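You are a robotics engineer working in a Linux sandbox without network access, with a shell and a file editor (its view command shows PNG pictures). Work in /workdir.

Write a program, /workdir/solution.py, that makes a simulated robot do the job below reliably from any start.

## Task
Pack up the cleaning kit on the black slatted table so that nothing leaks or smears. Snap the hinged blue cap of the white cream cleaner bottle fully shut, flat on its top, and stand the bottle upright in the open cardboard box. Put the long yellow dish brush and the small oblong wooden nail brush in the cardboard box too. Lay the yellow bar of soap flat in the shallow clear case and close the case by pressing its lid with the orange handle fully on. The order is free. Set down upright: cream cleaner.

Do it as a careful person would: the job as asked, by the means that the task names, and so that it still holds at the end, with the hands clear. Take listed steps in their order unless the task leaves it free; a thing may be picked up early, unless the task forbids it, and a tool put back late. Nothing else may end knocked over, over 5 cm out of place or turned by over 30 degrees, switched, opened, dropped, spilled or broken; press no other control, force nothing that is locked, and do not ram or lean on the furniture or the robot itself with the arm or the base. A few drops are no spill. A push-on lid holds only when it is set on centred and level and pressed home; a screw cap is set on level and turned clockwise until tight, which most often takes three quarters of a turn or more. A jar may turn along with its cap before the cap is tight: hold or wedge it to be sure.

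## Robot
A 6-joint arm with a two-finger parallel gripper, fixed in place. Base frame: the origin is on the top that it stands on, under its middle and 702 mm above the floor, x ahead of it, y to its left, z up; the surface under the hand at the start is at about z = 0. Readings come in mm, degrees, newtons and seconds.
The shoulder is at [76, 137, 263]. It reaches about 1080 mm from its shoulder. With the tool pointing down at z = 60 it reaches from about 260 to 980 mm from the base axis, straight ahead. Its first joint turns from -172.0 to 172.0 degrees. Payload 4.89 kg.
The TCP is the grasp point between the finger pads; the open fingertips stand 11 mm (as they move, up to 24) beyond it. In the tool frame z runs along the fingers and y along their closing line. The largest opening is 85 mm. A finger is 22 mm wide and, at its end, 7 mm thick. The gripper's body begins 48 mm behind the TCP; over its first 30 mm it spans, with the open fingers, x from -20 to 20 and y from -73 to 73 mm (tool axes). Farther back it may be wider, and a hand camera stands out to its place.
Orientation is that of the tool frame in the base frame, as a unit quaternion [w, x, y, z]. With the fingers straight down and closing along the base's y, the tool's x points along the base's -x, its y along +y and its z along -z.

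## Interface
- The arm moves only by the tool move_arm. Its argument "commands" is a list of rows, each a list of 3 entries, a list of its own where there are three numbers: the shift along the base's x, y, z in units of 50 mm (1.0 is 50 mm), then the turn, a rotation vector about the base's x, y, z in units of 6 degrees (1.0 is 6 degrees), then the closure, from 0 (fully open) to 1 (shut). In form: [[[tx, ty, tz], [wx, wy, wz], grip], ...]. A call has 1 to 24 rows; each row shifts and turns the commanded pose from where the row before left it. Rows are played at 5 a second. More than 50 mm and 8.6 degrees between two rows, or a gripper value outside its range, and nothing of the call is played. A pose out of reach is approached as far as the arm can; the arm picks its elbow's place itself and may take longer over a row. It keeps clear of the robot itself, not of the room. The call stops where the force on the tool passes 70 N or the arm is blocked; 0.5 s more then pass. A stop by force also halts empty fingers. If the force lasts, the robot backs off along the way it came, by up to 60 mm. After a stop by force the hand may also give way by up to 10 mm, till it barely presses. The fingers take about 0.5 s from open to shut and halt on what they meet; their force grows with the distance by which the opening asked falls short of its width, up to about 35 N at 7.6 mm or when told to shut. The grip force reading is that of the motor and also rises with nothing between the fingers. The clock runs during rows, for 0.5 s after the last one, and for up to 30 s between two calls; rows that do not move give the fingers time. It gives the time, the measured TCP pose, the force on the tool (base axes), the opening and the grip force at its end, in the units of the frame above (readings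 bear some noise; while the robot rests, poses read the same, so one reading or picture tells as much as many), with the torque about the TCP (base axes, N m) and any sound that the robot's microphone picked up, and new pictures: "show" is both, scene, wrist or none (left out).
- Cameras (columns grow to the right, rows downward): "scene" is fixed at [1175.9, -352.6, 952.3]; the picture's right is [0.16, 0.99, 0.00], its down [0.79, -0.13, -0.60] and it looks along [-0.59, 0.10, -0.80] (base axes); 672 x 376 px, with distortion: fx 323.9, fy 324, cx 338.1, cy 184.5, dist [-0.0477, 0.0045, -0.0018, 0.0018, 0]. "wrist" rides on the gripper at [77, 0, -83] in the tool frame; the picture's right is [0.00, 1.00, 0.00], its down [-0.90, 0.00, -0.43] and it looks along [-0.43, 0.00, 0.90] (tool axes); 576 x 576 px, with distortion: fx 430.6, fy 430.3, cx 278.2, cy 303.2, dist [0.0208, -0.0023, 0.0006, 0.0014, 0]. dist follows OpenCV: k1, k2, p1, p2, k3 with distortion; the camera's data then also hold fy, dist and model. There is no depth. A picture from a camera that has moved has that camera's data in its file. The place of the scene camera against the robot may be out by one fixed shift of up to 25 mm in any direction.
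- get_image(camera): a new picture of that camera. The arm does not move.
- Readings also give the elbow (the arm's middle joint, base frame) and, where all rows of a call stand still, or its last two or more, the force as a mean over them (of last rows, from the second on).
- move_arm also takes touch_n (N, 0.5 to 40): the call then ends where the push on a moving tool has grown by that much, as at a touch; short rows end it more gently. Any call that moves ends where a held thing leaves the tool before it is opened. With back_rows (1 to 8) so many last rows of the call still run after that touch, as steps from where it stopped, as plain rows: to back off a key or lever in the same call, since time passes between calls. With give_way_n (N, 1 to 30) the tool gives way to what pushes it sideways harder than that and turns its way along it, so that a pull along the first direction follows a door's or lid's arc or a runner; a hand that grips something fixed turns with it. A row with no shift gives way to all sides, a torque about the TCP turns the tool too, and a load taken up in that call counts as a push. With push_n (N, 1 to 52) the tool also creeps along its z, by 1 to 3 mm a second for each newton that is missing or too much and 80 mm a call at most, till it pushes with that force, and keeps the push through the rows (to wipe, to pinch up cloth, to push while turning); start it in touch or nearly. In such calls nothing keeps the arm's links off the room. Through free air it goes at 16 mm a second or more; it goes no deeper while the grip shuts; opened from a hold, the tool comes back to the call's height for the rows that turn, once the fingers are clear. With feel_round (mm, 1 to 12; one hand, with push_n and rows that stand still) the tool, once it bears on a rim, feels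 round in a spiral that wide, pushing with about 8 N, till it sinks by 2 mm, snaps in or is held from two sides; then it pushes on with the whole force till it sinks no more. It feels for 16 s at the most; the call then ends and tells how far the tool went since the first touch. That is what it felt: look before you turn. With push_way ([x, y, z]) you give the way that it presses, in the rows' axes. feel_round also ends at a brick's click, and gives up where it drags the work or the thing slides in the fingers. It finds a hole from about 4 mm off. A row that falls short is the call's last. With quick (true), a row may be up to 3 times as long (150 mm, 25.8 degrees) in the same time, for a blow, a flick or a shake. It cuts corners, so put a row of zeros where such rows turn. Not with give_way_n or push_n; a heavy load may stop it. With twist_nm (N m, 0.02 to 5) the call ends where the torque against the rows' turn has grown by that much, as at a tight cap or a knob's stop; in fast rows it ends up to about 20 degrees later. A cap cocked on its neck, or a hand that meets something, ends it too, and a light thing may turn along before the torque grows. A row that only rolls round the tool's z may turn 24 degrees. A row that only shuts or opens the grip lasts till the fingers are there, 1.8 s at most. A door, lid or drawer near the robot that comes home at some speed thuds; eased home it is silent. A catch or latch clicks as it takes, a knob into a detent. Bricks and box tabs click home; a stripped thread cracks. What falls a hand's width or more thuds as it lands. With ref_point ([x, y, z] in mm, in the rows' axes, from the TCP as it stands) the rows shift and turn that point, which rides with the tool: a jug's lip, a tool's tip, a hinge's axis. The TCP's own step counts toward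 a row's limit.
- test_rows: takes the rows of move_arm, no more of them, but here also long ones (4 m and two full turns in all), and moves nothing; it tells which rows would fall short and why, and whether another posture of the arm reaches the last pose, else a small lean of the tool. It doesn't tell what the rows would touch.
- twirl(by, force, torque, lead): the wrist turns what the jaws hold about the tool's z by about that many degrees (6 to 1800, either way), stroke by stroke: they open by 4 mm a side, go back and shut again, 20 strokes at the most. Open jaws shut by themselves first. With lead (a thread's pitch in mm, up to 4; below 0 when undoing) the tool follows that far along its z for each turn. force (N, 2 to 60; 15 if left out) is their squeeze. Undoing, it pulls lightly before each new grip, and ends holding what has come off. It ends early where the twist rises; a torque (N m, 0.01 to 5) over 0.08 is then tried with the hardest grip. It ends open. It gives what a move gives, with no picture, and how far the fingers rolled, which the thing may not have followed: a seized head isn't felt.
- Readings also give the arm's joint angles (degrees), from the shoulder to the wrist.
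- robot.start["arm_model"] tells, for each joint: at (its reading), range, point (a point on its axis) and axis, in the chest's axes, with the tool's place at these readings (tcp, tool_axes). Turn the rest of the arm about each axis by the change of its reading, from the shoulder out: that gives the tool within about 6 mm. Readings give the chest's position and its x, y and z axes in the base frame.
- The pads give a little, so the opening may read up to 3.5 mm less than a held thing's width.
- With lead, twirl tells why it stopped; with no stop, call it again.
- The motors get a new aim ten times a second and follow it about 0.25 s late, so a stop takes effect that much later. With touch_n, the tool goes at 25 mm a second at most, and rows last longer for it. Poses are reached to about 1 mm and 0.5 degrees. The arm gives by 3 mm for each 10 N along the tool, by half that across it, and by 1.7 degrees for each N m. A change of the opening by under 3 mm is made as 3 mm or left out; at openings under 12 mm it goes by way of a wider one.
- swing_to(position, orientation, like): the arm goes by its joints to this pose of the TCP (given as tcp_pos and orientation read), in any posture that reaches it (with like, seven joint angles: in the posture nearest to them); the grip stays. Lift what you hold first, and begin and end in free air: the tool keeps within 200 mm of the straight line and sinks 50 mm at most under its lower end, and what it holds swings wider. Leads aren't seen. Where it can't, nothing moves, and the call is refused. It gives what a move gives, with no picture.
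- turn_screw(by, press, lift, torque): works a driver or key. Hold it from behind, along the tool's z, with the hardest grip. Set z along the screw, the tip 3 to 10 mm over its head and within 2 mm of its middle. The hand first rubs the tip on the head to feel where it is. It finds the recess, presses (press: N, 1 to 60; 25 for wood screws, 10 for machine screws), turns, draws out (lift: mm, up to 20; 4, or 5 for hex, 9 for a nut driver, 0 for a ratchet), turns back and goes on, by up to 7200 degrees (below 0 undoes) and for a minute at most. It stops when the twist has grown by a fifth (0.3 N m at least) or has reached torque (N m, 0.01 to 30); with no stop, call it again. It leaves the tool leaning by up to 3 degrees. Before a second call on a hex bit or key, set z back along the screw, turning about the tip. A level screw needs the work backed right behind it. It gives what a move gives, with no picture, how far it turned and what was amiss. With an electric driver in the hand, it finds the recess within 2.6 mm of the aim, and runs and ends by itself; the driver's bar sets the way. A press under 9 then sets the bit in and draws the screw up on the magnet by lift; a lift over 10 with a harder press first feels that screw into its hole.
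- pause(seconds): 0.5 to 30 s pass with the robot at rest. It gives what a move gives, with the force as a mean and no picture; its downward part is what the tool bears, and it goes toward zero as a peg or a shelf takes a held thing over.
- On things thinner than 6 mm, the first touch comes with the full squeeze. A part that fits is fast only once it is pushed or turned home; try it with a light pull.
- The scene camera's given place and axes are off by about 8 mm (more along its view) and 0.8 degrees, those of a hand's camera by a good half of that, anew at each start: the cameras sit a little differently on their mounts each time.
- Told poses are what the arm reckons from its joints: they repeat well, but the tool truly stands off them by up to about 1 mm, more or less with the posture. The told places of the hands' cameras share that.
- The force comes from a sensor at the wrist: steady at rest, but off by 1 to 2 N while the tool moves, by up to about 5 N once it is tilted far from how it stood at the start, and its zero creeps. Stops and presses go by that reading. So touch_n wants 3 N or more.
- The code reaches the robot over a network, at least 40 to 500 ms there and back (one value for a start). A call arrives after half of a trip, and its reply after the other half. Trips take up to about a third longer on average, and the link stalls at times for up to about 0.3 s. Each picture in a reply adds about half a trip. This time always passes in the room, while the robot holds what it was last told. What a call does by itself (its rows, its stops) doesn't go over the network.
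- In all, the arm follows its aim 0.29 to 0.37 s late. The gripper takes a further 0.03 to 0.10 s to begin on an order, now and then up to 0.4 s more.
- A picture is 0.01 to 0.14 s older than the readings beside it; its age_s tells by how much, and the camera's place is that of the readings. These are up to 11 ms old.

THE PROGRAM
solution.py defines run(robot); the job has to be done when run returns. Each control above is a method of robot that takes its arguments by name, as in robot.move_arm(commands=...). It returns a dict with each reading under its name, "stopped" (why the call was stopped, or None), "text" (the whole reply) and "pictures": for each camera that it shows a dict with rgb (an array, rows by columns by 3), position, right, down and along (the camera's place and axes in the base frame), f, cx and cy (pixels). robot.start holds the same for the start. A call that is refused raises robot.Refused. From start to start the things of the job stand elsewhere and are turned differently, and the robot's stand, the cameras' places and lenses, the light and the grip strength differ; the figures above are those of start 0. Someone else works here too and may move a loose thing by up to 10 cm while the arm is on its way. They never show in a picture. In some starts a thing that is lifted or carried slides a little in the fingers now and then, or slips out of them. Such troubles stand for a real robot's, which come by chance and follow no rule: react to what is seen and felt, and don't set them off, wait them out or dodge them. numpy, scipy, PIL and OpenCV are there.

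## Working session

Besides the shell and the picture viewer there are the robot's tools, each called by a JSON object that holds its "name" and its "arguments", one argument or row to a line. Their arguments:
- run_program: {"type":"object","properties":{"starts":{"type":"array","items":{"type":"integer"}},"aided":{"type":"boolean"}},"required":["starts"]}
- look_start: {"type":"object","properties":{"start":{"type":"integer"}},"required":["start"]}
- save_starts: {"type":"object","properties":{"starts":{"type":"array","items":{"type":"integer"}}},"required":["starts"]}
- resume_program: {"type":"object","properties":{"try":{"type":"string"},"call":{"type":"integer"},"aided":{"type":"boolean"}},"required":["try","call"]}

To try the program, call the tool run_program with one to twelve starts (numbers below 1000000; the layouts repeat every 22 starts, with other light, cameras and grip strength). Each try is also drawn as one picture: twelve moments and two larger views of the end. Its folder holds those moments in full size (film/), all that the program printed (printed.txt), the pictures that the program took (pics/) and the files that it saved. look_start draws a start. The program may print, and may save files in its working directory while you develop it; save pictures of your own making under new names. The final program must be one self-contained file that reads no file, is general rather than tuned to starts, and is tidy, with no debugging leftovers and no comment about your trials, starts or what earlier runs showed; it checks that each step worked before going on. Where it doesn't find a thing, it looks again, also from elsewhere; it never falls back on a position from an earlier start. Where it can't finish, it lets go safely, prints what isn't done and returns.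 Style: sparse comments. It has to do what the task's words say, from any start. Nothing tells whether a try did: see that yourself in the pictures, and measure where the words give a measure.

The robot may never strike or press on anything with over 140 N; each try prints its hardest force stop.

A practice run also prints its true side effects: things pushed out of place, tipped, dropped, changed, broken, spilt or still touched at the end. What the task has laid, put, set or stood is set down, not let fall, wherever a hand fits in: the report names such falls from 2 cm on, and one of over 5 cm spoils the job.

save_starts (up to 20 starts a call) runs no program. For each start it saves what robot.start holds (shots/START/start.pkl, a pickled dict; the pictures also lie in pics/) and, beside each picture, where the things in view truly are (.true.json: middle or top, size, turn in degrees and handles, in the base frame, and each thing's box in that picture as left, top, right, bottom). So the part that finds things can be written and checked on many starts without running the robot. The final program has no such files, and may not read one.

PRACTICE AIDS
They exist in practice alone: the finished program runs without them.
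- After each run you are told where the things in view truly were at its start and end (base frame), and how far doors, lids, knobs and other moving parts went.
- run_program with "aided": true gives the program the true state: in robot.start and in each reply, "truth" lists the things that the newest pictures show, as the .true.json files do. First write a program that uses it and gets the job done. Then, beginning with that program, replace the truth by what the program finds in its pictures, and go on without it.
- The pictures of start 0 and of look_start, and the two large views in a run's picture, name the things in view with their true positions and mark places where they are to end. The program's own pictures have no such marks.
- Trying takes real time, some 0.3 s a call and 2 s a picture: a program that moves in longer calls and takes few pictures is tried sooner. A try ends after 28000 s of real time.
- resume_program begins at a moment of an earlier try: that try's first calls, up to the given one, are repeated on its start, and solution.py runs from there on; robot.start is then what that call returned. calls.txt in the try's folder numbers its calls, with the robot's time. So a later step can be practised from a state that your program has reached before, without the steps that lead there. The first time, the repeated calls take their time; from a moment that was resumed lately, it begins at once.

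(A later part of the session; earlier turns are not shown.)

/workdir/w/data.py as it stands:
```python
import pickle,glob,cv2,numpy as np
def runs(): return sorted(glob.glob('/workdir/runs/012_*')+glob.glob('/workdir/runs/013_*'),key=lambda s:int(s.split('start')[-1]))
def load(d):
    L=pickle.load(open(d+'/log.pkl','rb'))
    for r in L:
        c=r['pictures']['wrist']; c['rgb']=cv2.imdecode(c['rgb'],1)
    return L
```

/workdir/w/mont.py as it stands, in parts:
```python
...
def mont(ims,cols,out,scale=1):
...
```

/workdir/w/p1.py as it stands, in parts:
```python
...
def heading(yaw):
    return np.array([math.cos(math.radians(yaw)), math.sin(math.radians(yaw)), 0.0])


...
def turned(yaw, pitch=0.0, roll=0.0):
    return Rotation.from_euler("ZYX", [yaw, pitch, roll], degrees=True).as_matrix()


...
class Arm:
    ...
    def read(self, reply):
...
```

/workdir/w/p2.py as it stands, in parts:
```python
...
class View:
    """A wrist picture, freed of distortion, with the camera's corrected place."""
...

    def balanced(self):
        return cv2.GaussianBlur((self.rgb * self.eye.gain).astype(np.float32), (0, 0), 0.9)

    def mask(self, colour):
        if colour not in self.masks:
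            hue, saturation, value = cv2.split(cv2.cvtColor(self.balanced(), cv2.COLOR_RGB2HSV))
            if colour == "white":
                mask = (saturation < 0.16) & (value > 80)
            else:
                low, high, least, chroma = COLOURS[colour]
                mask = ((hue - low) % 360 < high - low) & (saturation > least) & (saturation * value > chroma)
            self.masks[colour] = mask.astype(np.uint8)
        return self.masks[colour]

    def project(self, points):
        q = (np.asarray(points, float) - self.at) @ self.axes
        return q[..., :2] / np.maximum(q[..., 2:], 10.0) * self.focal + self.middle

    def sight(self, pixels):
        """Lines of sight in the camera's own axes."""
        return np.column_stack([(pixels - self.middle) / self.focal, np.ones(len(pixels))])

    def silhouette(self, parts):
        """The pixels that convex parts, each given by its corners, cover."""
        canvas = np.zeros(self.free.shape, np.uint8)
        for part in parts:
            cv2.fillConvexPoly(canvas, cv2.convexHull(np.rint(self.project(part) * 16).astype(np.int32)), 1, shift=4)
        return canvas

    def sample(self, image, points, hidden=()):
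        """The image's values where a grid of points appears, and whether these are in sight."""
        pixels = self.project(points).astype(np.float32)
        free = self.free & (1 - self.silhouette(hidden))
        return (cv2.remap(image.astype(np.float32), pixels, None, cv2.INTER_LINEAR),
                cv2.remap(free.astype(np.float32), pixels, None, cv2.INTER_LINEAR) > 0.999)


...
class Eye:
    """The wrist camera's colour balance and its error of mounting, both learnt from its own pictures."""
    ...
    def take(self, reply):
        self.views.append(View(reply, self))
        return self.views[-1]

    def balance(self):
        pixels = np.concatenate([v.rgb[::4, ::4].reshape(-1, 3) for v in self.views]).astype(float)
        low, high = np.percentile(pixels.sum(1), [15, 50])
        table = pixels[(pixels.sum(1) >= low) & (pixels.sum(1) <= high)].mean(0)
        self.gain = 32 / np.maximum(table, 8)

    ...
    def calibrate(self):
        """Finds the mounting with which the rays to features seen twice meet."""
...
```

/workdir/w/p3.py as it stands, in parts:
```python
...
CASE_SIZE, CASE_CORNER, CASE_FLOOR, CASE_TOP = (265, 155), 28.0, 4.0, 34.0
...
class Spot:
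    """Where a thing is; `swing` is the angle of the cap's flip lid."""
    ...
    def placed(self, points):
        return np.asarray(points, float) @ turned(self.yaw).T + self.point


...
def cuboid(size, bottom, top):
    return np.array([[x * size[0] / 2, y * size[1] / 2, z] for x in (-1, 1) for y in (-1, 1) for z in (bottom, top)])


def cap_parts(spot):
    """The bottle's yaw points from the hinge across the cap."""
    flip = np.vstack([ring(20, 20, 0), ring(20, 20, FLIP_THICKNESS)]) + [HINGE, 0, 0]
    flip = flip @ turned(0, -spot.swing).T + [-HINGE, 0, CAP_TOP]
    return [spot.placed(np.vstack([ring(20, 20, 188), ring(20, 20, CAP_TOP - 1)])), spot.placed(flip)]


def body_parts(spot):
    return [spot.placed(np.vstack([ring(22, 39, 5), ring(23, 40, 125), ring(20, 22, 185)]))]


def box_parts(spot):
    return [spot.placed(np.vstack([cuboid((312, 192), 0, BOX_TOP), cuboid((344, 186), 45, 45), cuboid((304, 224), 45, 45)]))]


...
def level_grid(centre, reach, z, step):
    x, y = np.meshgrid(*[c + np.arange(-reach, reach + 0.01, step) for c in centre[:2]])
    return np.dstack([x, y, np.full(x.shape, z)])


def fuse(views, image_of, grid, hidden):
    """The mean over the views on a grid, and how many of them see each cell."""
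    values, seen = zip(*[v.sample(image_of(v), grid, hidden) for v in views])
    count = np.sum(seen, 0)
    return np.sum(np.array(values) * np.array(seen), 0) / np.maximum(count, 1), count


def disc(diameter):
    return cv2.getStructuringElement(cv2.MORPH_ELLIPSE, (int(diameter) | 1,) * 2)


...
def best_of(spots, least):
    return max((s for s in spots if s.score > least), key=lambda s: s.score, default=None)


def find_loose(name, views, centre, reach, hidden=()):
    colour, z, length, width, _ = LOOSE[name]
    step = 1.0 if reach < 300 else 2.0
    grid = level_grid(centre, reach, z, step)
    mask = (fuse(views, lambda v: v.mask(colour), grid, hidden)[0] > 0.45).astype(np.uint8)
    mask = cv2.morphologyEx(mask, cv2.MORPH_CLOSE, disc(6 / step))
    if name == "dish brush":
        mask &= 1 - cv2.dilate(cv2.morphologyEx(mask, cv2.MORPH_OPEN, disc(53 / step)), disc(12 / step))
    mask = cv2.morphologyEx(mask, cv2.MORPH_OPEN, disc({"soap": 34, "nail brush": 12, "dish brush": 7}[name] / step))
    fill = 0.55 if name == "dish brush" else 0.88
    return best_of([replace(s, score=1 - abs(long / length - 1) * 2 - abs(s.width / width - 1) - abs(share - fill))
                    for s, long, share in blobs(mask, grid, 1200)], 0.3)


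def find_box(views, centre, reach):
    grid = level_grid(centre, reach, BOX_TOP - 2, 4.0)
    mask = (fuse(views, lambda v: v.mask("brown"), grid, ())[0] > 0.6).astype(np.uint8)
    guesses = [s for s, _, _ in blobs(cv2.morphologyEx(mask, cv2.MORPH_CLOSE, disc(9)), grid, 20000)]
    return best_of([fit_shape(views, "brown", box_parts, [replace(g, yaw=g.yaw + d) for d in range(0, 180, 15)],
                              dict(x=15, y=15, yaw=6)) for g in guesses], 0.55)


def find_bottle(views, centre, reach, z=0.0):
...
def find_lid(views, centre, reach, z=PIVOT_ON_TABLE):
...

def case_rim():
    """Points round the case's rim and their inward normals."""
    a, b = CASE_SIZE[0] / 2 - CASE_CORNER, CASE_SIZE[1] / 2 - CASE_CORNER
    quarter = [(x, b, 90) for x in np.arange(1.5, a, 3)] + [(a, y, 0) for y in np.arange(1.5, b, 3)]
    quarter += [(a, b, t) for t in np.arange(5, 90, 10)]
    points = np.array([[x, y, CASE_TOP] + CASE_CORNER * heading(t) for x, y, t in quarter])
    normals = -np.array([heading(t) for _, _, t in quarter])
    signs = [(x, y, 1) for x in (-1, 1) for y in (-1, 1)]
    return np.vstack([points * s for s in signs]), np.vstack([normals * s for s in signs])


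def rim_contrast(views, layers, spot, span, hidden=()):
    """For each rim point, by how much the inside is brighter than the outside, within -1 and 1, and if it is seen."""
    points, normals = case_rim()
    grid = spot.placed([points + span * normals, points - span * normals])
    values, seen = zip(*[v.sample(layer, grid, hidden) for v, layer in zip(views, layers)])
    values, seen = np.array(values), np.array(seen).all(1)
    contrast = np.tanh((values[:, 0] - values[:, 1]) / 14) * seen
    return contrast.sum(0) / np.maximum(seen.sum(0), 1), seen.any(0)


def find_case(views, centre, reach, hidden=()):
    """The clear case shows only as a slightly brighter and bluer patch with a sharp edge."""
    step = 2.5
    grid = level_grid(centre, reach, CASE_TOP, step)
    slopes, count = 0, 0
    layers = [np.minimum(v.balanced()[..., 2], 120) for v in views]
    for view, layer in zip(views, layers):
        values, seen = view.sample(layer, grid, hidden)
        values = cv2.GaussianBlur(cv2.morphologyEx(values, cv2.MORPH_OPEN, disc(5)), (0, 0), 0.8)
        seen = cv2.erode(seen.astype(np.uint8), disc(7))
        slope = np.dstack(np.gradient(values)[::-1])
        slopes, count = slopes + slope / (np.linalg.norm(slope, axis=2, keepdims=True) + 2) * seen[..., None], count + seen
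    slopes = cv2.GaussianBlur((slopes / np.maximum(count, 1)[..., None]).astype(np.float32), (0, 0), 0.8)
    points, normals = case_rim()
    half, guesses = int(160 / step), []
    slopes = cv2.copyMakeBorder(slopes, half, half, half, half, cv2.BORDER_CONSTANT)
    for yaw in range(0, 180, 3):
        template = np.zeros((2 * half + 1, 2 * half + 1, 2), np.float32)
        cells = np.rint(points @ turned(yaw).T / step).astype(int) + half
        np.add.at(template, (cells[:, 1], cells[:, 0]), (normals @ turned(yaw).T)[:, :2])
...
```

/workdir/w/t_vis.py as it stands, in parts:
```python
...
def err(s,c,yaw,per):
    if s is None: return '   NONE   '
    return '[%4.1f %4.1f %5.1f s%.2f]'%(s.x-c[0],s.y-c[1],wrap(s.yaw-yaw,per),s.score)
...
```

View /workdir/w/a.png

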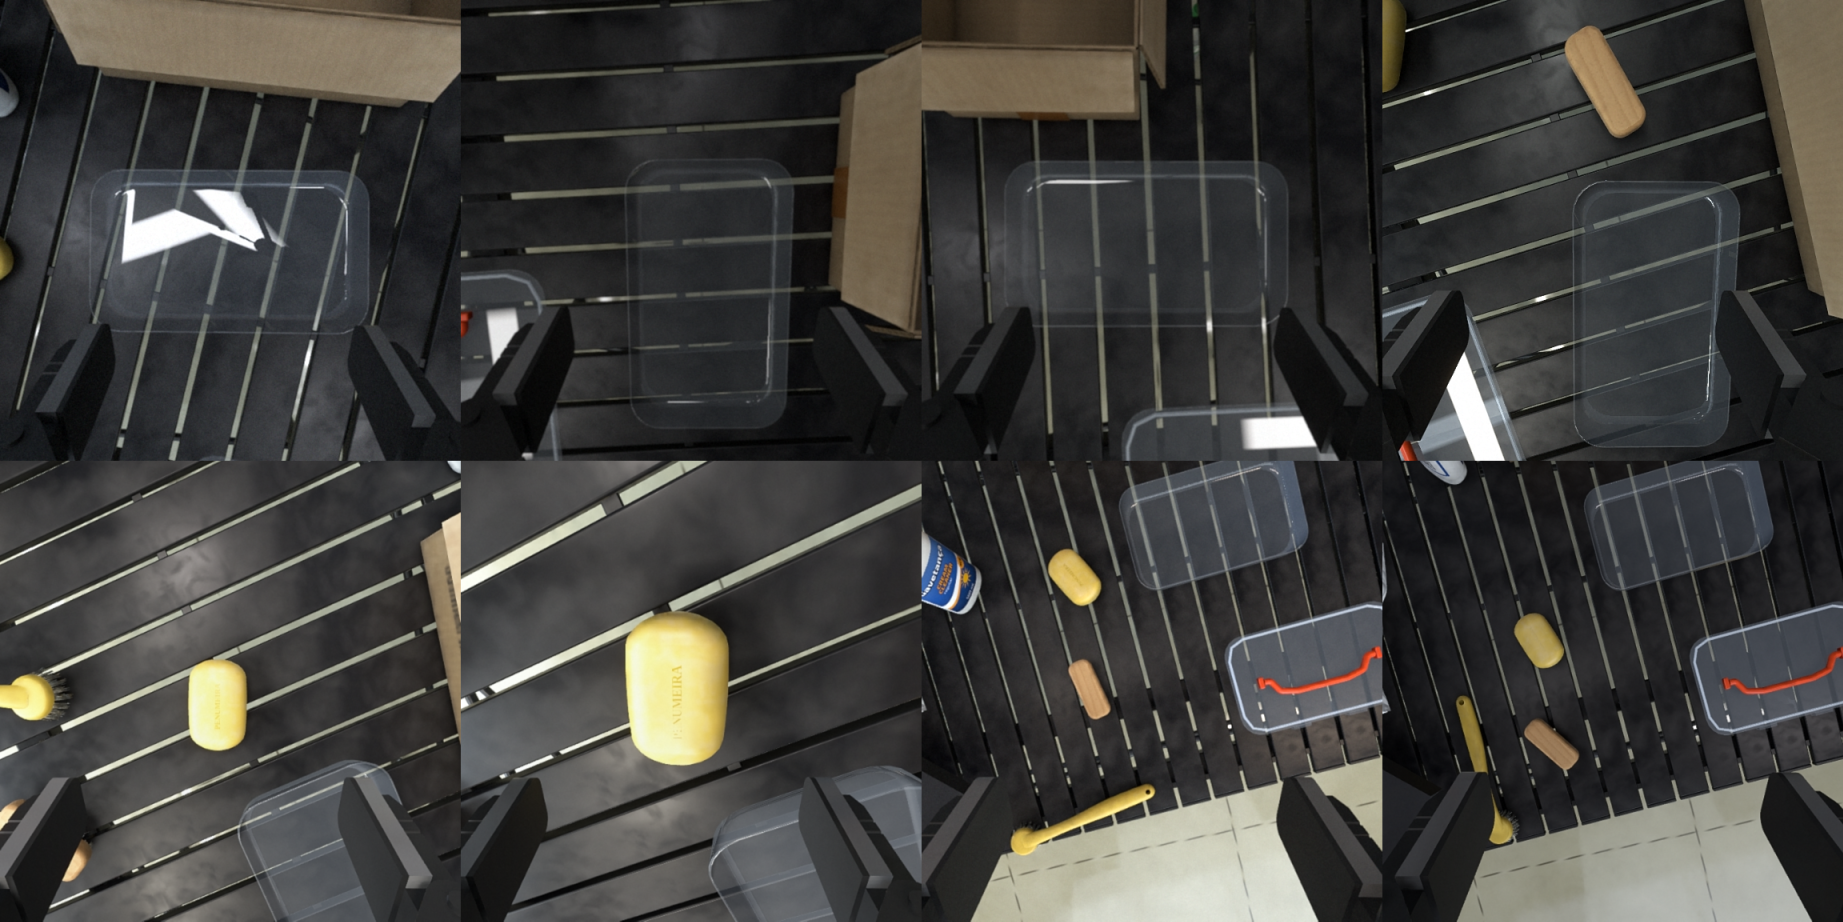

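```bash
cd /workdir/w && cat > t_v3.py <<'EOF'
for f in ('p1','p2','p3'): exec(open(f+'.py').read())
from data import *; from mont import mont; import pickle
np.set_printoptions(precision=0,suppress=True,linewidth=220)
Ms=pickle.load(open('mounts.pkl','rb')); ims=[]
for n,k in ((11,1),(14,0),(14,1),(19,0),(2,0),(8,1)):
    d=[d for d in runs() if d.endswith('start%d'%n)][0]; L=load(d); r=[r for r in L if r['tag']=='case'][k]
    eye=Eye(); [eye.take(q) for q in L[:8]]; eye.balance(); eye.mount=Ms[d]; v=View(r,eye); t=L[-1]['T']['clear case']
    s=Spot(*t['centre'][:2],t['yaw']); P,N=case_rim(); B=v.rgb*eye.gain
    lay=[np.minimum(v.balanced()[...,2],120)]
    print(n,k,'truth score',rim_contrast([v],lay,s,2.0)[0].mean().round(2)*100,t['yaw'])
    offs=np.arange(-6,20,1.)
    for name,sel in (('+x',N[:,0]<-.999),('-x',N[:,0]>.999),('+y',N[:,1]<-.999),('-y',N[:,1]>.999)):
        g=s.placed([P[sel]+o*N[sel] for o in offs]); val,ok=v.sample(B[...,2],g)
        print('  ',name,np.median(val,1))
    u,w=np.meshgrid(np.arange(-160,160.1,.6),np.arange(100,-100.1,-.6))
    val,ok=v.sample(B,s.placed(np.dstack([u,w,0*u+34]))); ims.append(np.clip(val*2.5,0,255).astype(np.uint8)[...,::-1])
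mont(ims,3,'a.png')
EOF
python t_v3.py
```

```text
11 1 truth score 64.0 -32.0
   +x [32. 30. 29. 31. 31. 32. 44. 65. 64. 56. 55. 55. 56. 55. 55. 56. 55. 55. 56. 56. 55. 56. 58. 60. 64. 66.]
   -x [70. 68. 66. 65. 64. 69. 83. 78. 68. 66. 69. 68. 68. 68. 67. 68. 67. 67. 66. 65. 67. 70. 75. 77. 78. 78.]
   +y [31. 30. 31. 31. 35. 59. 74. 64. 61. 62. 62. 61. 61. 61. 62. 63. 66. 77. 92. 99. 86. 72. 63. 62. 66. 67.]
   -y [45. 44. 44. 45. 44. 44. 46. 59. 67. 54. 48. 48. 48. 48. 48. 48. 48. 48. 47. 49. 52. 56. 60. 62. 64. 60.]
14 0 truth score 75.0 132.0
   +x [38. 37. 37. 38. 39. 40. 51. 61. 54. 47. 47. 47. 47. 48. 51. 55. 60. 64. 64. 61. 56. 53. 52. 53. 54. 56.]
   -x [26. 27. 27. 26. 28. 38. 52. 55. 48. 45. 45. 46. 46. 45. 45. 45. 45. 45. 45. 45. 45. 45. 45. 45. 45. 46.]
   +y [41. 40. 41. 40. 40. 40. 47. 60. 58. 45. 41. 41. 41. 41. 42. 42. 43. 46. 51. 55. 58. 57. 54. 53. 52. 53.]
   -y [15. 15. 16. 16. 21. 44. 60. 57. 52. 53. 53. 53. 53. 53. 53. 54. 53. 54. 56. 61. 75. 85. 83. 80. 75. 68.]
14 1 truth score 73.0 132.0
   +x [75. 75. 73. 73. 73. 72. 77. 85. 84. 78. 77. 77. 77. 76. 76. 75. 74. 73. 73. 73. 73. 72. 74. 77. 82. 84.]
   -x [35. 34. 36. 34. 35. 42. 63. 66. 54. 52. 53. 53. 53. 53. 53. 53. 53. 53. 54. 53. 53. 54. 57. 61. 63. 70.]
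   +y [46. 46. 46. 46. 46. 46. 55. 73. 67. 52. 49. 49. 49. 48. 49. 50. 50. 50. 50. 53. 60. 64. 65. 66. 64. 60.]
   -y [23. 24. 24. 25. 27. 43. 67. 67. 61. 60. 60. 61. 61. 61. 62. 62. 63. 68. 80. 94. 97. 81. 68. 74. 72. 72.]
19 0 truth score 39.0 118.0
   +x [37. 37. 37. 38. 37. 37. 73. 63. 53. 53. 54. 55. 60. 64. 73. 78. 81. 67. 64. 64. 64. 64. 64. 65. 64. 64.]
   -x [39. 38. 38. 37. 37. 36. 32. 57. 79. 60. 57. 58. 58. 58. 58. 58. 58. 58. 58. 57. 57. 57. 57. 57. 58. 56.]
   +y [55. 55. 55. 55. 55. 77. 87. 58. 56. 55. 56. 56. 58. 62. 68. 75. 76. 73. 68. 69. 68. 68. 69. 69. 69. 69.]
   -y [29. 29. 29. 28. 28. 28. 28. 33. 69. 66. 61. 63. 63. 63. 63. 63. 63. 63. 63. 63. 63. 64. 65. 66. 78. 96.]
2 0 truth score 90.0 -29.0
   +x [21. 20. 20. 19. 18. 21. 41. 65. 68. 66. 66. 66. 65. 66. 66. 67. 67. 67. 67. 67. 67. 67. 68. 68. 67. 69.]
   -x [35. 34. 34. 34. 34. 33. 35. 53. 60. 45. 39. 40. 39. 39. 38. 38. 39. 39. 40. 41. 45. 51. 56. 58. 59. 59.]
   +y [21. 21. 21. 21. 21. 34. 58. 63. 56. 54. 55. 54. 54. 54. 54. 54. 55. 56. 60. 76. 93. 90. 86. 75. 53. 50.]
   -y [37. 37. 36. 36. 36. 36. 37. 55. 68. 60. 55. 55. 54. 54. 54. 54. 54. 54. 55. 56. 60. 63. 64. 64. 62. 55.]
8 1 truth score 66.0 -45.0
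   +x [31. 30. 30. 29. 29. 29. 28. 35. 60. 56. 49. 49. 49. 49. 49. 49. 49. 49. 48. 48. 50. 51. 44. 47. 49. 60.]
   -x [45. 48. 48. 47. 47. 55. 66. 56. 54. 54. 54. 55. 55. 55. 54. 54. 54. 55. 56. 56. 56. 57. 60. 64. 65. 66.]
   +y [ 21.  20.  20.  20.  20.  20.  30.  60.  63.  55.  54.  54.  55.  55.  55.  55.  55.  56.  57.  69.  97. 107.  80.  59.  56.  66.]
   -y [38. 38. 38. 38. 38. 39. 70. 66. 47. 45. 45. 45. 44. 44. 45. 45. 44. 44. 46. 50. 55. 57. 57. 57. 53. 52.]
```

View /workdir/w/a.png

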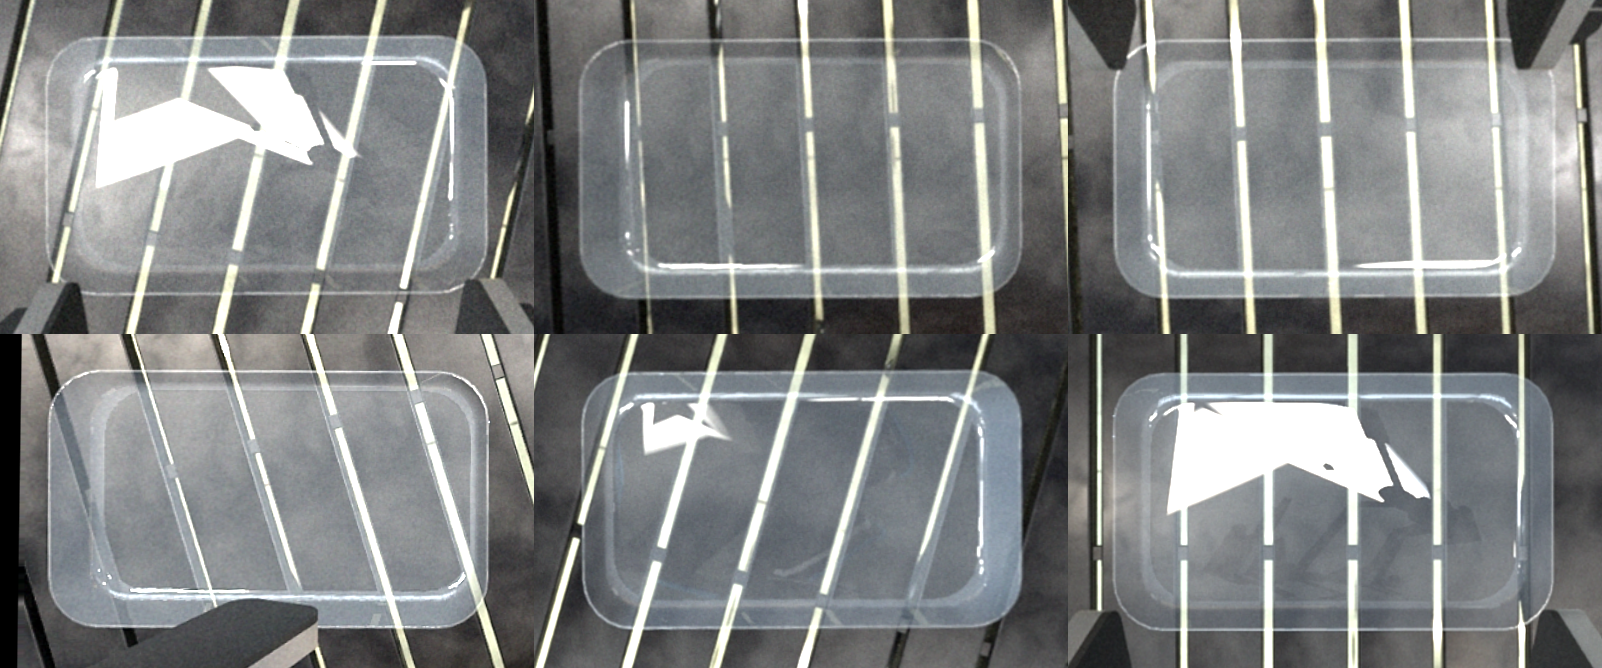

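```bash
cd /workdir/w && python - <<'EOF'
s=open('p3.py').read()
i=s.index('def case_rim():')
s=s[:i]+'''def case_rim():
    """Points round the case's rim and their inward normals."""
    a, b = CASE_SIZE[0] / 2 - CASE_CORNER, CASE_SIZE[1] / 2 - CASE_CORNER
    quarter = [(x, b, 90) for x in np.arange(1.0, a, 2)] + [(a, y, 0) for y in np.arange(1.0, b, 2)]
    quarter += [(a, b, t) for t in np.arange(5, 90, 10)]
    points = np.array([[x, y, CASE_TOP] + (CASE_CORNER - 0.7) * heading(t) for x, y, t in quarter])
    normals = -np.array([heading(t) for _, _, t in quarter])
    signs = [(x, y, 1) for x in (-1, 1) for y in (-1, 1)]
    return np.vstack([points * s for s in signs]), np.vstack([normals * s for s in signs])


def faint_lines(view, hidden):
    """The blue channel's fine detail, and where it is free of glare and of the gaps between the slats."""
    blue = view.balanced(0.6)[..., 2]
    detail = blue - cv2.GaussianBlur(cv2.morphologyEx(blue, cv2.MORPH_OPEN, disc(13)), (0, 0), 8)
    bright = cv2.morphologyEx((detail > 50).astype(np.uint8), cv2.MORPH_OPEN, np.ones((2, 2)))
    return detail, view.free & (1 - view.silhouette(hidden)) & (1 - cv2.dilate(bright, disc(5)))


def rough_case(views, layers, centre, reach):
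    step = 1.4
    grid = level_grid(centre, reach, CASE_TOP, step)
    detail, count = fuse(views, layers, grid)
    detail = np.where(count > 0, cv2.GaussianBlur(detail.astype(np.float32), (0, 0), 0.6), np.nan).astype(np.float32)
    middle, best = (len(grid) - 1) / 2, Spot(0, 0, 0, score=-1)
    for yaw in np.arange(0, 180, 2.0):
        spin = cv2.getRotationMatrix2D((middle, middle), yaw, 1)
        image, score = cv2.warpAffine(detail, spin, detail.shape, borderValue=np.nan), 0
        for axis, side in itertools.product((0, 1), (-1, 1)):
            edge = np.nan_to_num(np.clip((image - np.roll(image, -2 * side, 1 - axis)) / 10, -1, 1))
            edge = cv2.blur(edge, (1, 9) if axis == 0 else (9, 1))
            span = int((CASE_SIZE[1 - axis] - 2 * CASE_CORNER) / step)
            edge = cv2.blur(cv2.dilate(edge, np.ones((1, 3) if axis == 0 else (3, 1))), (1, span) if axis == 0 else (span, 1))
            score = score + np.roll(edge, -side * round((CASE_SIZE[axis] / 2 - 0.7) / step), 1 - axis)
        _, top, _, cell = cv2.minMaxLoc(score)
        if top > best.score:
            x, y, _ = grid[0, 0] + step * (middle + turned(yaw) @ [cell[0] - middle, cell[1] - middle, 0])
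            best = Spot(x, y, yaw, score=top)
    return best


def find_case(views, centre, reach, hidden=(), guess=None):
    """The clear case shows as little more than a thin bright line along its rim."""
    layers = [faint_lines(v, hidden) for v in views]
    points, normals = case_rim()

    def contrast(pose, span):
        grid = Spot(*pose).placed([points + d * normals for d in (-span, 0, span)])
        values, seen = map(np.array, zip(*[v.sample(*layer, grid) for v, layer in zip(views, layers)]))
        line = np.tanh((values[:, 1] - values[:, 0]) / 14) + 0.5 * np.tanh((values[:, 1] - values[:, 2]) / 10)
        seen = seen.all(1)
        return (line * seen).sum(0) / np.maximum(seen.sum(0), 1), seen.any(0)

    rough = guess or rough_case(views, layers, centre, reach)
    pose = min(([rough.x + x, rough.y + y, rough.yaw + t] for x in (-2, 0, 2) for y in (-2, 0, 2) for t in (-1, 0, 1)),
               key=lambda p: -contrast(p, 3.5)[0].sum())
    for span in (3.5, 2.5):
        pose = minimize(lambda p: -contrast(p, span)[0].sum(), pose, method="Nelder-Mead", options=dict(
            initial_simplex=np.vstack([pose, pose + np.diag([1, 1, 0.5])]), xatol=0.05, fatol=np.inf)).x
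    line, seen = contrast(pose, 3.0)
    sides = [line[seen & (normals[:, k] * s > 0.7)] for k in (0, 1) for s in (-1, 1)]
    sides = sorted(side.sum() / max(len(side), 25) for side in sides)
    return best_of([Spot(*pose, score=(sides[0] + sides[1]) / 2)], -1)
'''
s=s.replace('''def fuse(views, image_of, grid, hidden):
    """The mean over the views on a grid, and how many of them see each cell."""
    values, seen = zip(*[v.sample(image_of(v), grid, hidden) for v in views])
    count = np.sum(seen, 0)
    return np.sum(np.array(values) * np.array(seen), 0) / np.maximum(count, 1), count
''','''def fuse(views, layers, grid):
    """The mean over the views on a grid, and how many of them see each cell."""
    total = count = 0
    for view, layer in zip(views, layers):
        values, seen = view.sample(*layer, grid)
        total, count = total + values * seen, count + seen
    return total / np.maximum(count, 1), count


def colour_map(views, colour, grid, hidden=()):
    return fuse(views, [(v.mask(colour), v.free & (1 - v.silhouette(hidden))) for v in views], grid)
''')
s=s.replace('fuse(views, lambda v: v.mask(colour), grid, hidden)','colour_map(views, colour, grid, hidden)')
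for c in('brown','blue','orange'): s=s.replace('fuse(views, lambda v: v.mask("%s"), grid, ())'%c,'colour_map(views, "%s", grid)'%c)
open('p3.py','w').write(s)
s=open('p2.py').read()
s=s.replace('''    def sample(self, image, points, hidden=()):
        """The image's values where a grid of points appears, and whether these are in sight."""
        pixels = self.project(points).astype(np.float32)
        free = self.free & (1 - self.silhouette(hidden))
        return (cv2.remap(image.astype(np.float32), pixels, None, cv2.INTER_LINEAR),
                cv2.remap(free.astype(np.float32), pixels, None, cv2.INTER_LINEAR) > 0.999)
''','''    def sample(self, image, usable, points):
        """The image's values where a grid of points appears, and whether they are usable."""
        pixels = self.project(points).astype(np.float32)
        return (cv2.remap(np.asarray(image, np.float32), pixels, None, cv2.INTER_LINEAR),
                cv2.remap(usable, pixels, None, cv2.INTER_NEAREST) > 0)
''')
s=s.replace('''    def balanced(self):
        return cv2.GaussianBlur((self.rgb * self.eye.gain).astype(np.float32), (0, 0), 0.9)''','''    def balanced(self, blur=0.9):
        return cv2.GaussianBlur((self.rgb * self.eye.gain).astype(np.float32), (0, 0), blur)''')
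s=s.replace('''                mask = ((hue - low) % 360 < high - low) & (saturation > least) & (saturation * value > chroma)
''','''                mask = ((hue - low) % 360 < high - low) & (saturation > least) & (saturation * value > chroma)
                if colour == "yellow":
                    mask |= (self.rgb[..., :2].min(2) > 225) & (abs(hue - 60) < 25) & (saturation > 0.13)
''')
open('p2.py','w').write(s)
EOF
cat > t_case.py <<'EOF'
exec(open('t_vis.py').read().split('for d in runs()')[0])
for d in runs()[int(sys.argv[1])::int(sys.argv[2])]:
    L=load(d); T=L[-1]['T']; eye=Eye(); S=[eye.take(r) for r in L if r['tag']=='s']
    eye.balance(); eye.calibrate()
    V=lambda tag:[[View(r,eye)] for r in L if r['tag']==tag]
    C=(620,-220); box=find_box(S,C,600);bo=find_bottle(S,C,600);lid=find_lid(S,C,600)
    hid=box_parts(box)+body_parts(bo)+cap_parts(bo)+[lid.placed(cuboid((280,175),-14,5))]
    b=T['clear case']; t=time.time()
    print(d[-7:],err(find_case(S,C,600,hid),b['centre'],b['yaw'],180),'%.1fs'%(time.time()-t),[err(find_case(v,b['centre'],280,hid),b['centre'],b['yaw'],180) for v in V('case')],'%.1fs'%(time.time()-t))
    h2=hid+[Spot(*b['centre'][:2],b['yaw']).placed(cuboid((280,170),0,36))]
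    print('   false:',round(find_case(S,C,600,h2).score,2),[round(find_case(v,T['bar of soap']['centre'],280,h2).score,2) for v in V('bar of soap')+V('lid')[:1]],[err(find_loose('soap',v,T['bar of soap']['centre'],250,hid),T['bar of soap']['centre'],T['bar of soap']['yaw'],180) for v in V('bar of soap')+V('bar of soap2')])
EOF
export OMP_NUM_THREADS=1; (python t_case.py 0 2 > o0.txt 2>&1 & python t_case.py 1 2 > o1.txt 2>&1; wait); cat o0.txt o1.txt
```

```text
_start1 [-0.7  0.9  -0.1 s1.01] 2.1s ['[-0.5 -0.1  -0.1 s1.37]', '[-1.1  0.0  -0.0 s1.37]', '[ 0.0  0.8  -0.0 s1.38]'] 3.2s
   false: 0.13 [np.float64(0.2), np.float64(0.02)] ['[ 0.0 -0.6   0.1 s0.91]', '[ 1.1 -2.7   0.2 s0.83]']
_start3 [-0.4  1.4   0.5 s0.68] 2.3s ['[ 0.5  0.1   0.5 s0.54]', '[ 0.2 -0.1   0.5 s0.81]', '[ 0.1  0.3   0.5 s0.56]'] 3.5s
   false: 0.01 [np.float64(0.01), np.float64(0.0)] ['[ 0.3 -0.6  -0.2 s0.92]', '[ 1.2 -3.0  -0.3 s0.84]']
_start8 [-2.1  0.9  -0.0 s0.81] 2.3s ['[-1.1  0.5   0.0 s0.76]', '[-1.4  0.1   0.1 s0.98]', '[-1.4  0.8  -0.0 s1.04]'] 3.7s
   false: -0.01 [np.float64(-0.0), np.float64(-0.0)] ['[-0.9 -0.3  -0.2 s0.94]', '[-1.1 -4.3   0.9 s0.94]']
start11 [-0.2  1.3   0.2 s0.64] 2.4s ['[ 0.4  1.3   0.3 s1.16]', '[ 0.1  0.4   0.3 s1.24]', '[-0.3  1.1   0.2 s1.18]'] 3.7s
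   false: 0.04 [np.float64(-0.07), np.float64(-0.0)] ['[ 0.9  1.5   0.5 s0.92]', '[ 2.9  1.7   0.1 s0.80]']
start14 [-334.4 194.3   3.9 s0.04] 2.2s ['[ 0.9  0.2   0.3 s0.94]', '[ 0.3 -0.6   0.4 s0.95]', '[ 0.1  0.8   0.4 s0.98]'] 3.5s
   false: 0.04 [np.float64(0.07), np.float64(0.01)] ['[ 1.1 -1.0  -0.4 s0.90]', '[ 2.7 -2.7   0.9 s0.84]']
start18 [-1.7 -0.5  -0.0 s0.80] 2.3s ['[-0.8 -0.5   0.0 s0.77]', '[-2.0  0.4  -0.1 s0.21]', '[-0.9 -0.5   0.0 s0.54]'] 3.6s
   false: -0.01 [np.float64(-0.01), np.float64(-0.0)] ['[-1.0 -1.4  -0.0 s0.94]', '[-1.7 -4.1   0.9 s0.90]']
_start2 [ 0.4  1.5   0.4 s0.85] 2.1s ['[-0.5  1.5   0.4 s0.24]', '[ 0.3  0.3   0.6 s0.28]', '[ 0.9  1.2   0.4 s0.57]'] 3.3s
   false: 0.01 [np.float64(0.0), np.float64(0.01)] ['[ 0.8 -0.3   0.7 s0.93]', '[ 2.3 -2.0   0.9 s0.87]']
_start5 [-0.6 -0.9  -0.0 s0.74] 2.3s ['[-0.7 -3.4  -0.0 s0.10]', '[ 0.8 -1.1   0.1 s0.33]', '[-0.8 -2.8   0.2 s0.14]'] 3.6s
   false: -0.01 [np.float64(0.01), np.float64(0.01)] ['[ 0.8 -1.0  -0.1 s0.95]', '[ 1.8  0.5   0.5 s0.87]']
_start9 [ 0.1 -0.4  -0.5 s0.79] 2.3s ['[ 0.5 -0.9  -0.5 s0.41]', '[-1.1  0.3  -0.4 s0.23]', '[ 0.4 -0.6  -0.4 s0.42]'] 3.6s
   false: -0.0 [np.float64(0.1), np.float64(0.0)] ['[ 1.1 -0.9  -0.2 s0.94]', '[ 2.8 -1.9  -0.9 s0.84]']
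start13 [-0.6  0.8  -0.1 s0.56] 2.3s ['[ 0.2  0.5   0.3 s0.83]'] 2.7s
   false: 0.02 [np.float64(0.0), np.float64(-0.0)] ['[ 0.4  1.0   0.1 s0.90]', '[ 2.1  1.7  -0.8 s0.83]']
start17 [-2.4  1.2   0.1 s0.95] 2.3s ['[-1.2 -0.6   0.0 s1.27]', '[-1.9 -0.5   0.1 s1.24]', '[-1.4  0.7  -0.0 s1.37]'] 3.7s
   false: 0.06 [np.float64(-0.0), np.float64(0.01)] ['[ 0.3 -0.9   0.4 s0.94]', '[ 0.9 -3.4   0.9 s0.85]']
start19 [-1.4  0.1   0.0 s0.63] 2.4s ['[-1.1  0.2  -0.1 s1.18]', '[-1.3 -0.4  -0.1 s1.23]', '[-1.1 -0.5  -0.1 s0.66]'] 3.7s
   false: 0.08 [np.float64(0.09), np.float64(0.01)] ['[-1.3 -1.2   0.1 s0.92]', '[-0.0 -3.3   0.0 s0.87]']
```

```bash
cd /workdir/w && python - <<'EOF'
s=open('p3.py').read()
old=s[s.index('    blue = view.balanced(0.6)'):s.index('def rough_case')]
new='''    red, _, blue = cv2.split(view.balanced(0.6))
    detail = blue - cv2.GaussianBlur(cv2.morphologyEx(blue, cv2.MORPH_OPEN, disc(13)), (0, 0), 8)
    bright = (cv2.morphologyEx(red, cv2.MORPH_TOPHAT, disc(13)) > 50) & (red > 0.92 * blue)
    bright = cv2.dilate(cv2.morphologyEx(bright.astype(np.uint8), cv2.MORPH_OPEN, np.ones((2, 2))), disc(5))
    return np.clip(detail, -30, 70), view.free & (1 - view.silhouette(hidden)) & (1 - bright)


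'''
s=s.replace(old,new); open('p3.py','w').write(s)
EOF
sed -i 's/^    h2=.*/    h2=hid+[Spot(*b["centre"][:2],b["yaw"]).placed(cuboid((280,170),0,36))]/; s/^    print(.   false.*/    print("   false",round(find_case(S,C,600,h2).score,2))/' t_case.py
export OMP_NUM_THREADS=1; (python t_case.py 0 2 > o0.txt 2>&1 & python t_case.py 1 2 > o1.txt 2>&1; wait); cat o0.txt o1.txt
cat > t_v4.py <<'EOF'
exec(open('t_vis.py').read().split('for d in runs()')[0]); from mont import mont
d=[d for d in runs() if d.endswith('start14')][0]
L=load(d); T=L[-1]['T']; eye=Eye(); S=[eye.take(r) for r in L if r['tag']=='s']
eye.balance(); eye.calibrate()
C=(620,-220); box=find_box(S,C,600);bo=find_bottle(S,C,600);lid=find_lid(S,C,600)
hid=box_parts(box)+body_parts(bo)+cap_parts(bo)+[lid.placed(cuboid((280,175),-14,5))]
D,n=fuse(S,[faint_lines(v,hid) for v in S],level_grid(C,600,34,1.4))
mont([cv2.cvtColor(np.clip(128+4*D,0,255).astype(np.uint8)*(n>0).astype(np.uint8),cv2.COLOR_GRAY2BGR),cv2.cvtColor((n*30).astype(np.uint8),cv2.COLOR_GRAY2BGR)],2,'a.png')
EOF
python t_v4.py
```

```text
_start1 [-0.7  1.0  -0.1 s0.99] 2.2s ['[-0.5 -0.0  -0.0 s1.37]', '[-1.0 -0.1   0.0 s1.26]', '[-0.0  0.7  -0.0 s1.38]'] 3.5s
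   false 0.04
_start3 [-0.5  1.3   0.5 s0.69] 2.3s ['[ 0.5  0.2   0.5 s0.58]', '[ 0.1 -0.1   0.6 s0.84]', '[ 0.0  0.3   0.5 s0.58]'] 3.6s
   false 0.11
_start8 [-2.1  0.9  -0.0 s0.80] 2.2s ['[-1.2  0.5   0.0 s0.76]', '[-1.4  0.1   0.0 s0.98]', '[-1.4  0.8  -0.0 s1.04]'] 3.6s
   false -0.01
start11 [-0.3  1.3   0.2 s0.65] 2.5s ['[ 0.4  1.3   0.3 s1.18]', '[ 0.1  0.4   0.3 s1.25]', '[-0.4  1.1   0.3 s1.20]'] 3.9s
   false 0.03
start14 [425.7 84.4  18.5 s-0.02] 2.5s ['[ 0.8  0.2   0.3 s0.94]', '[ 0.3 -0.6   0.3 s0.95]', '[ 0.1  0.8   0.4 s0.98]'] 3.8s
   false -0.02
start18 [-1.7 -0.5  -0.0 s0.80] 2.3s ['[-0.8 -0.5   0.0 s0.76]', '[-2.3  0.7  -0.1 s0.24]', '[-0.8 -0.5   0.0 s0.53]'] 3.7s
   false -0.01
_start2 [ 0.5  1.5   0.4 s0.85] 2.4s ['[-0.7  1.7   0.4 s0.26]', '[-0.7  0.8   0.5 s0.28]', '[ 0.8  1.3   0.5 s0.60]'] 3.7s
   false 0.08
_start5 [-0.5 -0.8   0.1 s0.75] 2.4s ['[-0.7 -3.4  -0.1 s0.10]', '[ 0.8 -1.2   0.1 s0.38]', '[-0.9 -3.1   0.2 s0.16]'] 3.7s
   false -0.01
_start9 [ 0.1 -0.4  -0.5 s0.78] 2.5s ['[ 0.5 -0.9  -0.5 s0.41]', '[-1.2  0.4  -0.4 s0.26]', '[ 0.4 -0.6  -0.4 s0.43]'] 3.9s
   false 0.0
start13 [-0.5  0.8  -0.1 s0.55] 2.4s ['[ 0.0  0.7   0.3 s0.89]'] 2.8s
   false 0.04
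start17 [-2.4  1.2   0.1 s0.95] 2.5s ['[-1.1 -0.5   0.1 s1.27]', '[-1.9 -0.5   0.1 s1.23]', '[-1.4  0.7  -0.0 s1.36]'] 3.9s
   false 0.03
start19 [-1.4  0.2   0.0 s0.64] 2.6s ['[-1.0  0.2  -0.1 s1.17]', '[-1.3 -0.4  -0.1 s1.22]', '[-1.0 -0.5  -0.0 s0.67]'] 4.0s
   false 0.03
```

View /workdir/w/a.png

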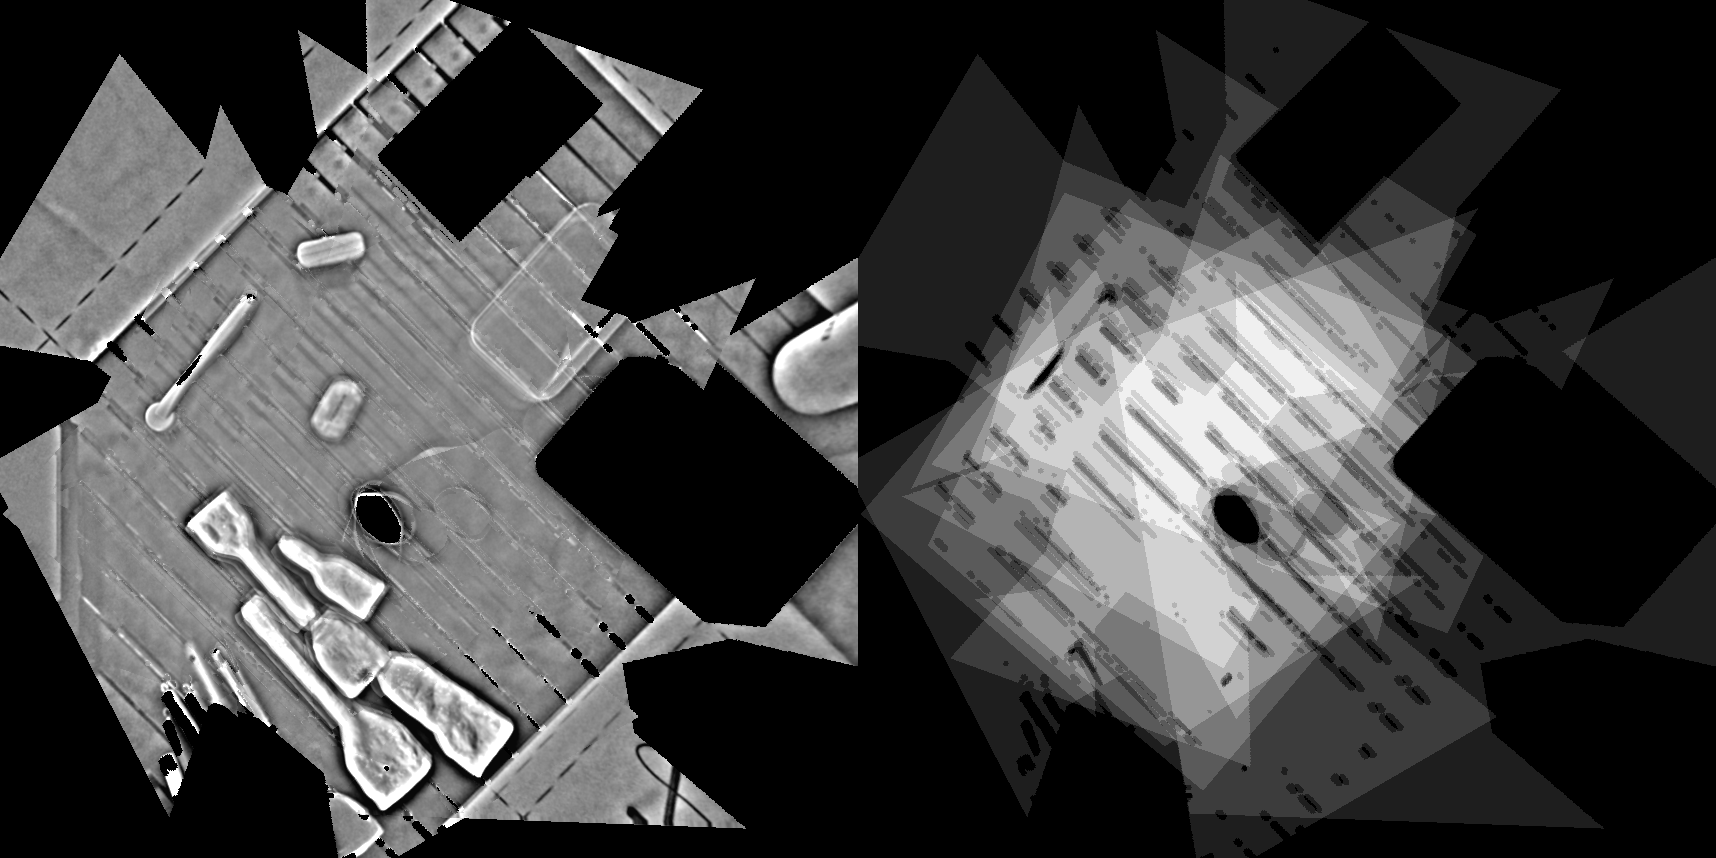

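```bash
cd /workdir/w && python - <<'EOF'
s=open('p3.py').read()
s=s.replace("(CASE_CORNER - 0.7) * heading(t)","(CASE_CORNER - 0.2) * heading(t)")
old=s[s.index('    def contrast(pose, span):'):s.index('    sides = [line[seen')]
new='''    def contrast(pose, outside, inside):
        grid = Spot(*pose).placed([points - outside * normals, points + inside * normals])
        values, seen = map(np.array, zip(*[v.sample(*layer, grid) for v, layer in zip(views, layers)]))
        seen = seen.all(1)
        rise = np.tanh((values[:, 1] - values[:, 0]) / (10 * outside ** -0.7 + 6)) * seen
        return rise.sum(0) / np.maximum(seen.sum(0), 1), seen.any(0)

    rough = guess or rough_case(views, layers, centre, reach)
    pose = max(([rough.x + x, rough.y + y, rough.yaw + t] for x in (-2, 0, 2) for y in (-2, 0, 2) for t in (-1, 0, 1)),
               key=lambda p: contrast(p, 3.0, 1.2)[0].sum())
    for spans in ((3.0, 1.2), (0.9, 0.9)):
        pose = minimize(lambda p: -contrast(p, *spans)[0].sum(), pose, method="Nelder-Mead", options=dict(
            initial_simplex=np.vstack([pose, pose + np.diag([0.8, 0.8, 0.4])]), xatol=0.05, fatol=np.inf)).x
    line, seen = contrast(pose, 2.5, 1.1)
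'''
s=s.replace(old,new)
s=s.replace('''    bright = cv2.dilate(cv2.morphologyEx(bright.astype''','''    bright |= red > 135
    bright = cv2.dilate(cv2.morphologyEx(bright.astype''')
open('p3.py','w').write(s)
EOF
export OMP_NUM_THREADS=1; (python t_case.py 0 2 > o0.txt 2>&1 & python t_case.py 1 2 > o1.txt 2>&1; wait); cat o0.txt o1.txt
```

```text
_start1 [-0.5  0.9  -0.1 s0.88] 2.5s ['[-0.5  0.0  -0.1 s0.95]', '[-0.9  0.1  -0.1 s0.84]', '[-0.0  0.6  -0.1 s0.92]'] 3.8s
   false -0.01
_start3 [-0.5  1.5   0.4 s0.75] 2.5s ['[ 0.3  0.3   0.5 s0.94]', '[-0.0 -0.1   0.4 s0.94]', '[-0.0  0.3   0.5 s0.91]'] 3.8s
   false -0.01
_start8 [-2.3  1.1  -0.0 s0.88] 2.4s ['[-1.0  0.6   0.0 s0.92]', '[-1.2  0.1   0.0 s0.86]', '[-1.4  0.7   0.2 s0.95]'] 3.8s
   false -0.02
start11 [-0.8  1.6   0.1 s0.59] 2.4s ['[ 0.3  1.4   0.2 s0.90]', '[ 0.2  0.5   0.2 s0.84]', '[-0.3  1.1   0.3 s0.84]'] 3.9s
   false -0.0
start14 [-0.7  1.0  -0.0 s0.33] 2.3s ['[ 0.8  0.1   0.2 s0.88]', '[ 0.4 -0.5   0.2 s0.86]', '[-0.0  1.0   0.2 s0.90]'] 3.7s
   false 0.15
start18 [-1.8 -0.3   0.0 s0.87] 2.5s ['[-0.8 -0.5  -0.0 s0.93]', '[-0.7 -0.8  -0.0 s0.85]', '[-0.7 -0.2   0.0 s0.93]'] 3.8s
   false -0.02
_start2 [ 0.4  1.5   0.3 s0.82] 2.4s ['[ 1.4  0.6   0.3 s0.91]', '[ 1.2 -0.4   0.6 s0.89]', '[ 0.9  1.5   0.4 s0.89]'] 3.7s
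   false -0.02
_start5 [-0.5 -0.7   0.2 s0.77] 2.5s ['[ 0.6 -1.3   0.1 s0.80]', '[ 0.9 -1.4   0.1 s0.93]', '[ 0.3 -1.1   0.1 s0.89]'] 4.0s
   false -0.01
_start9 [-0.1 -0.2  -0.5 s0.85] 2.5s ['[ 0.3 -0.6  -0.5 s0.89]', '[ 0.3 -1.0  -0.5 s0.89]', '[ 0.4 -0.4  -0.3 s0.91]'] 3.8s
   false 0.12
start13 [-0.7  1.6   0.3 s0.59] 2.4s ['[ 0.1  0.7   0.2 s0.97]'] 2.9s
   false -0.0
start17 [-2.5  1.3   0.0 s0.86] 2.4s ['[-1.3 -0.3   0.0 s0.96]', '[-1.8 -0.3  -0.0 s0.88]', '[-1.5  0.5   0.0 s0.97]'] 3.7s
   false 0.21
start19 [-1.9  0.4  -0.3 s0.58] 2.4s ['[-1.2  0.1  -0.2 s0.96]', '[-1.3 -0.2  -0.2 s0.92]', '[-1.4  0.2  -0.2 s0.49]'] 3.7s
   false -0.01
```

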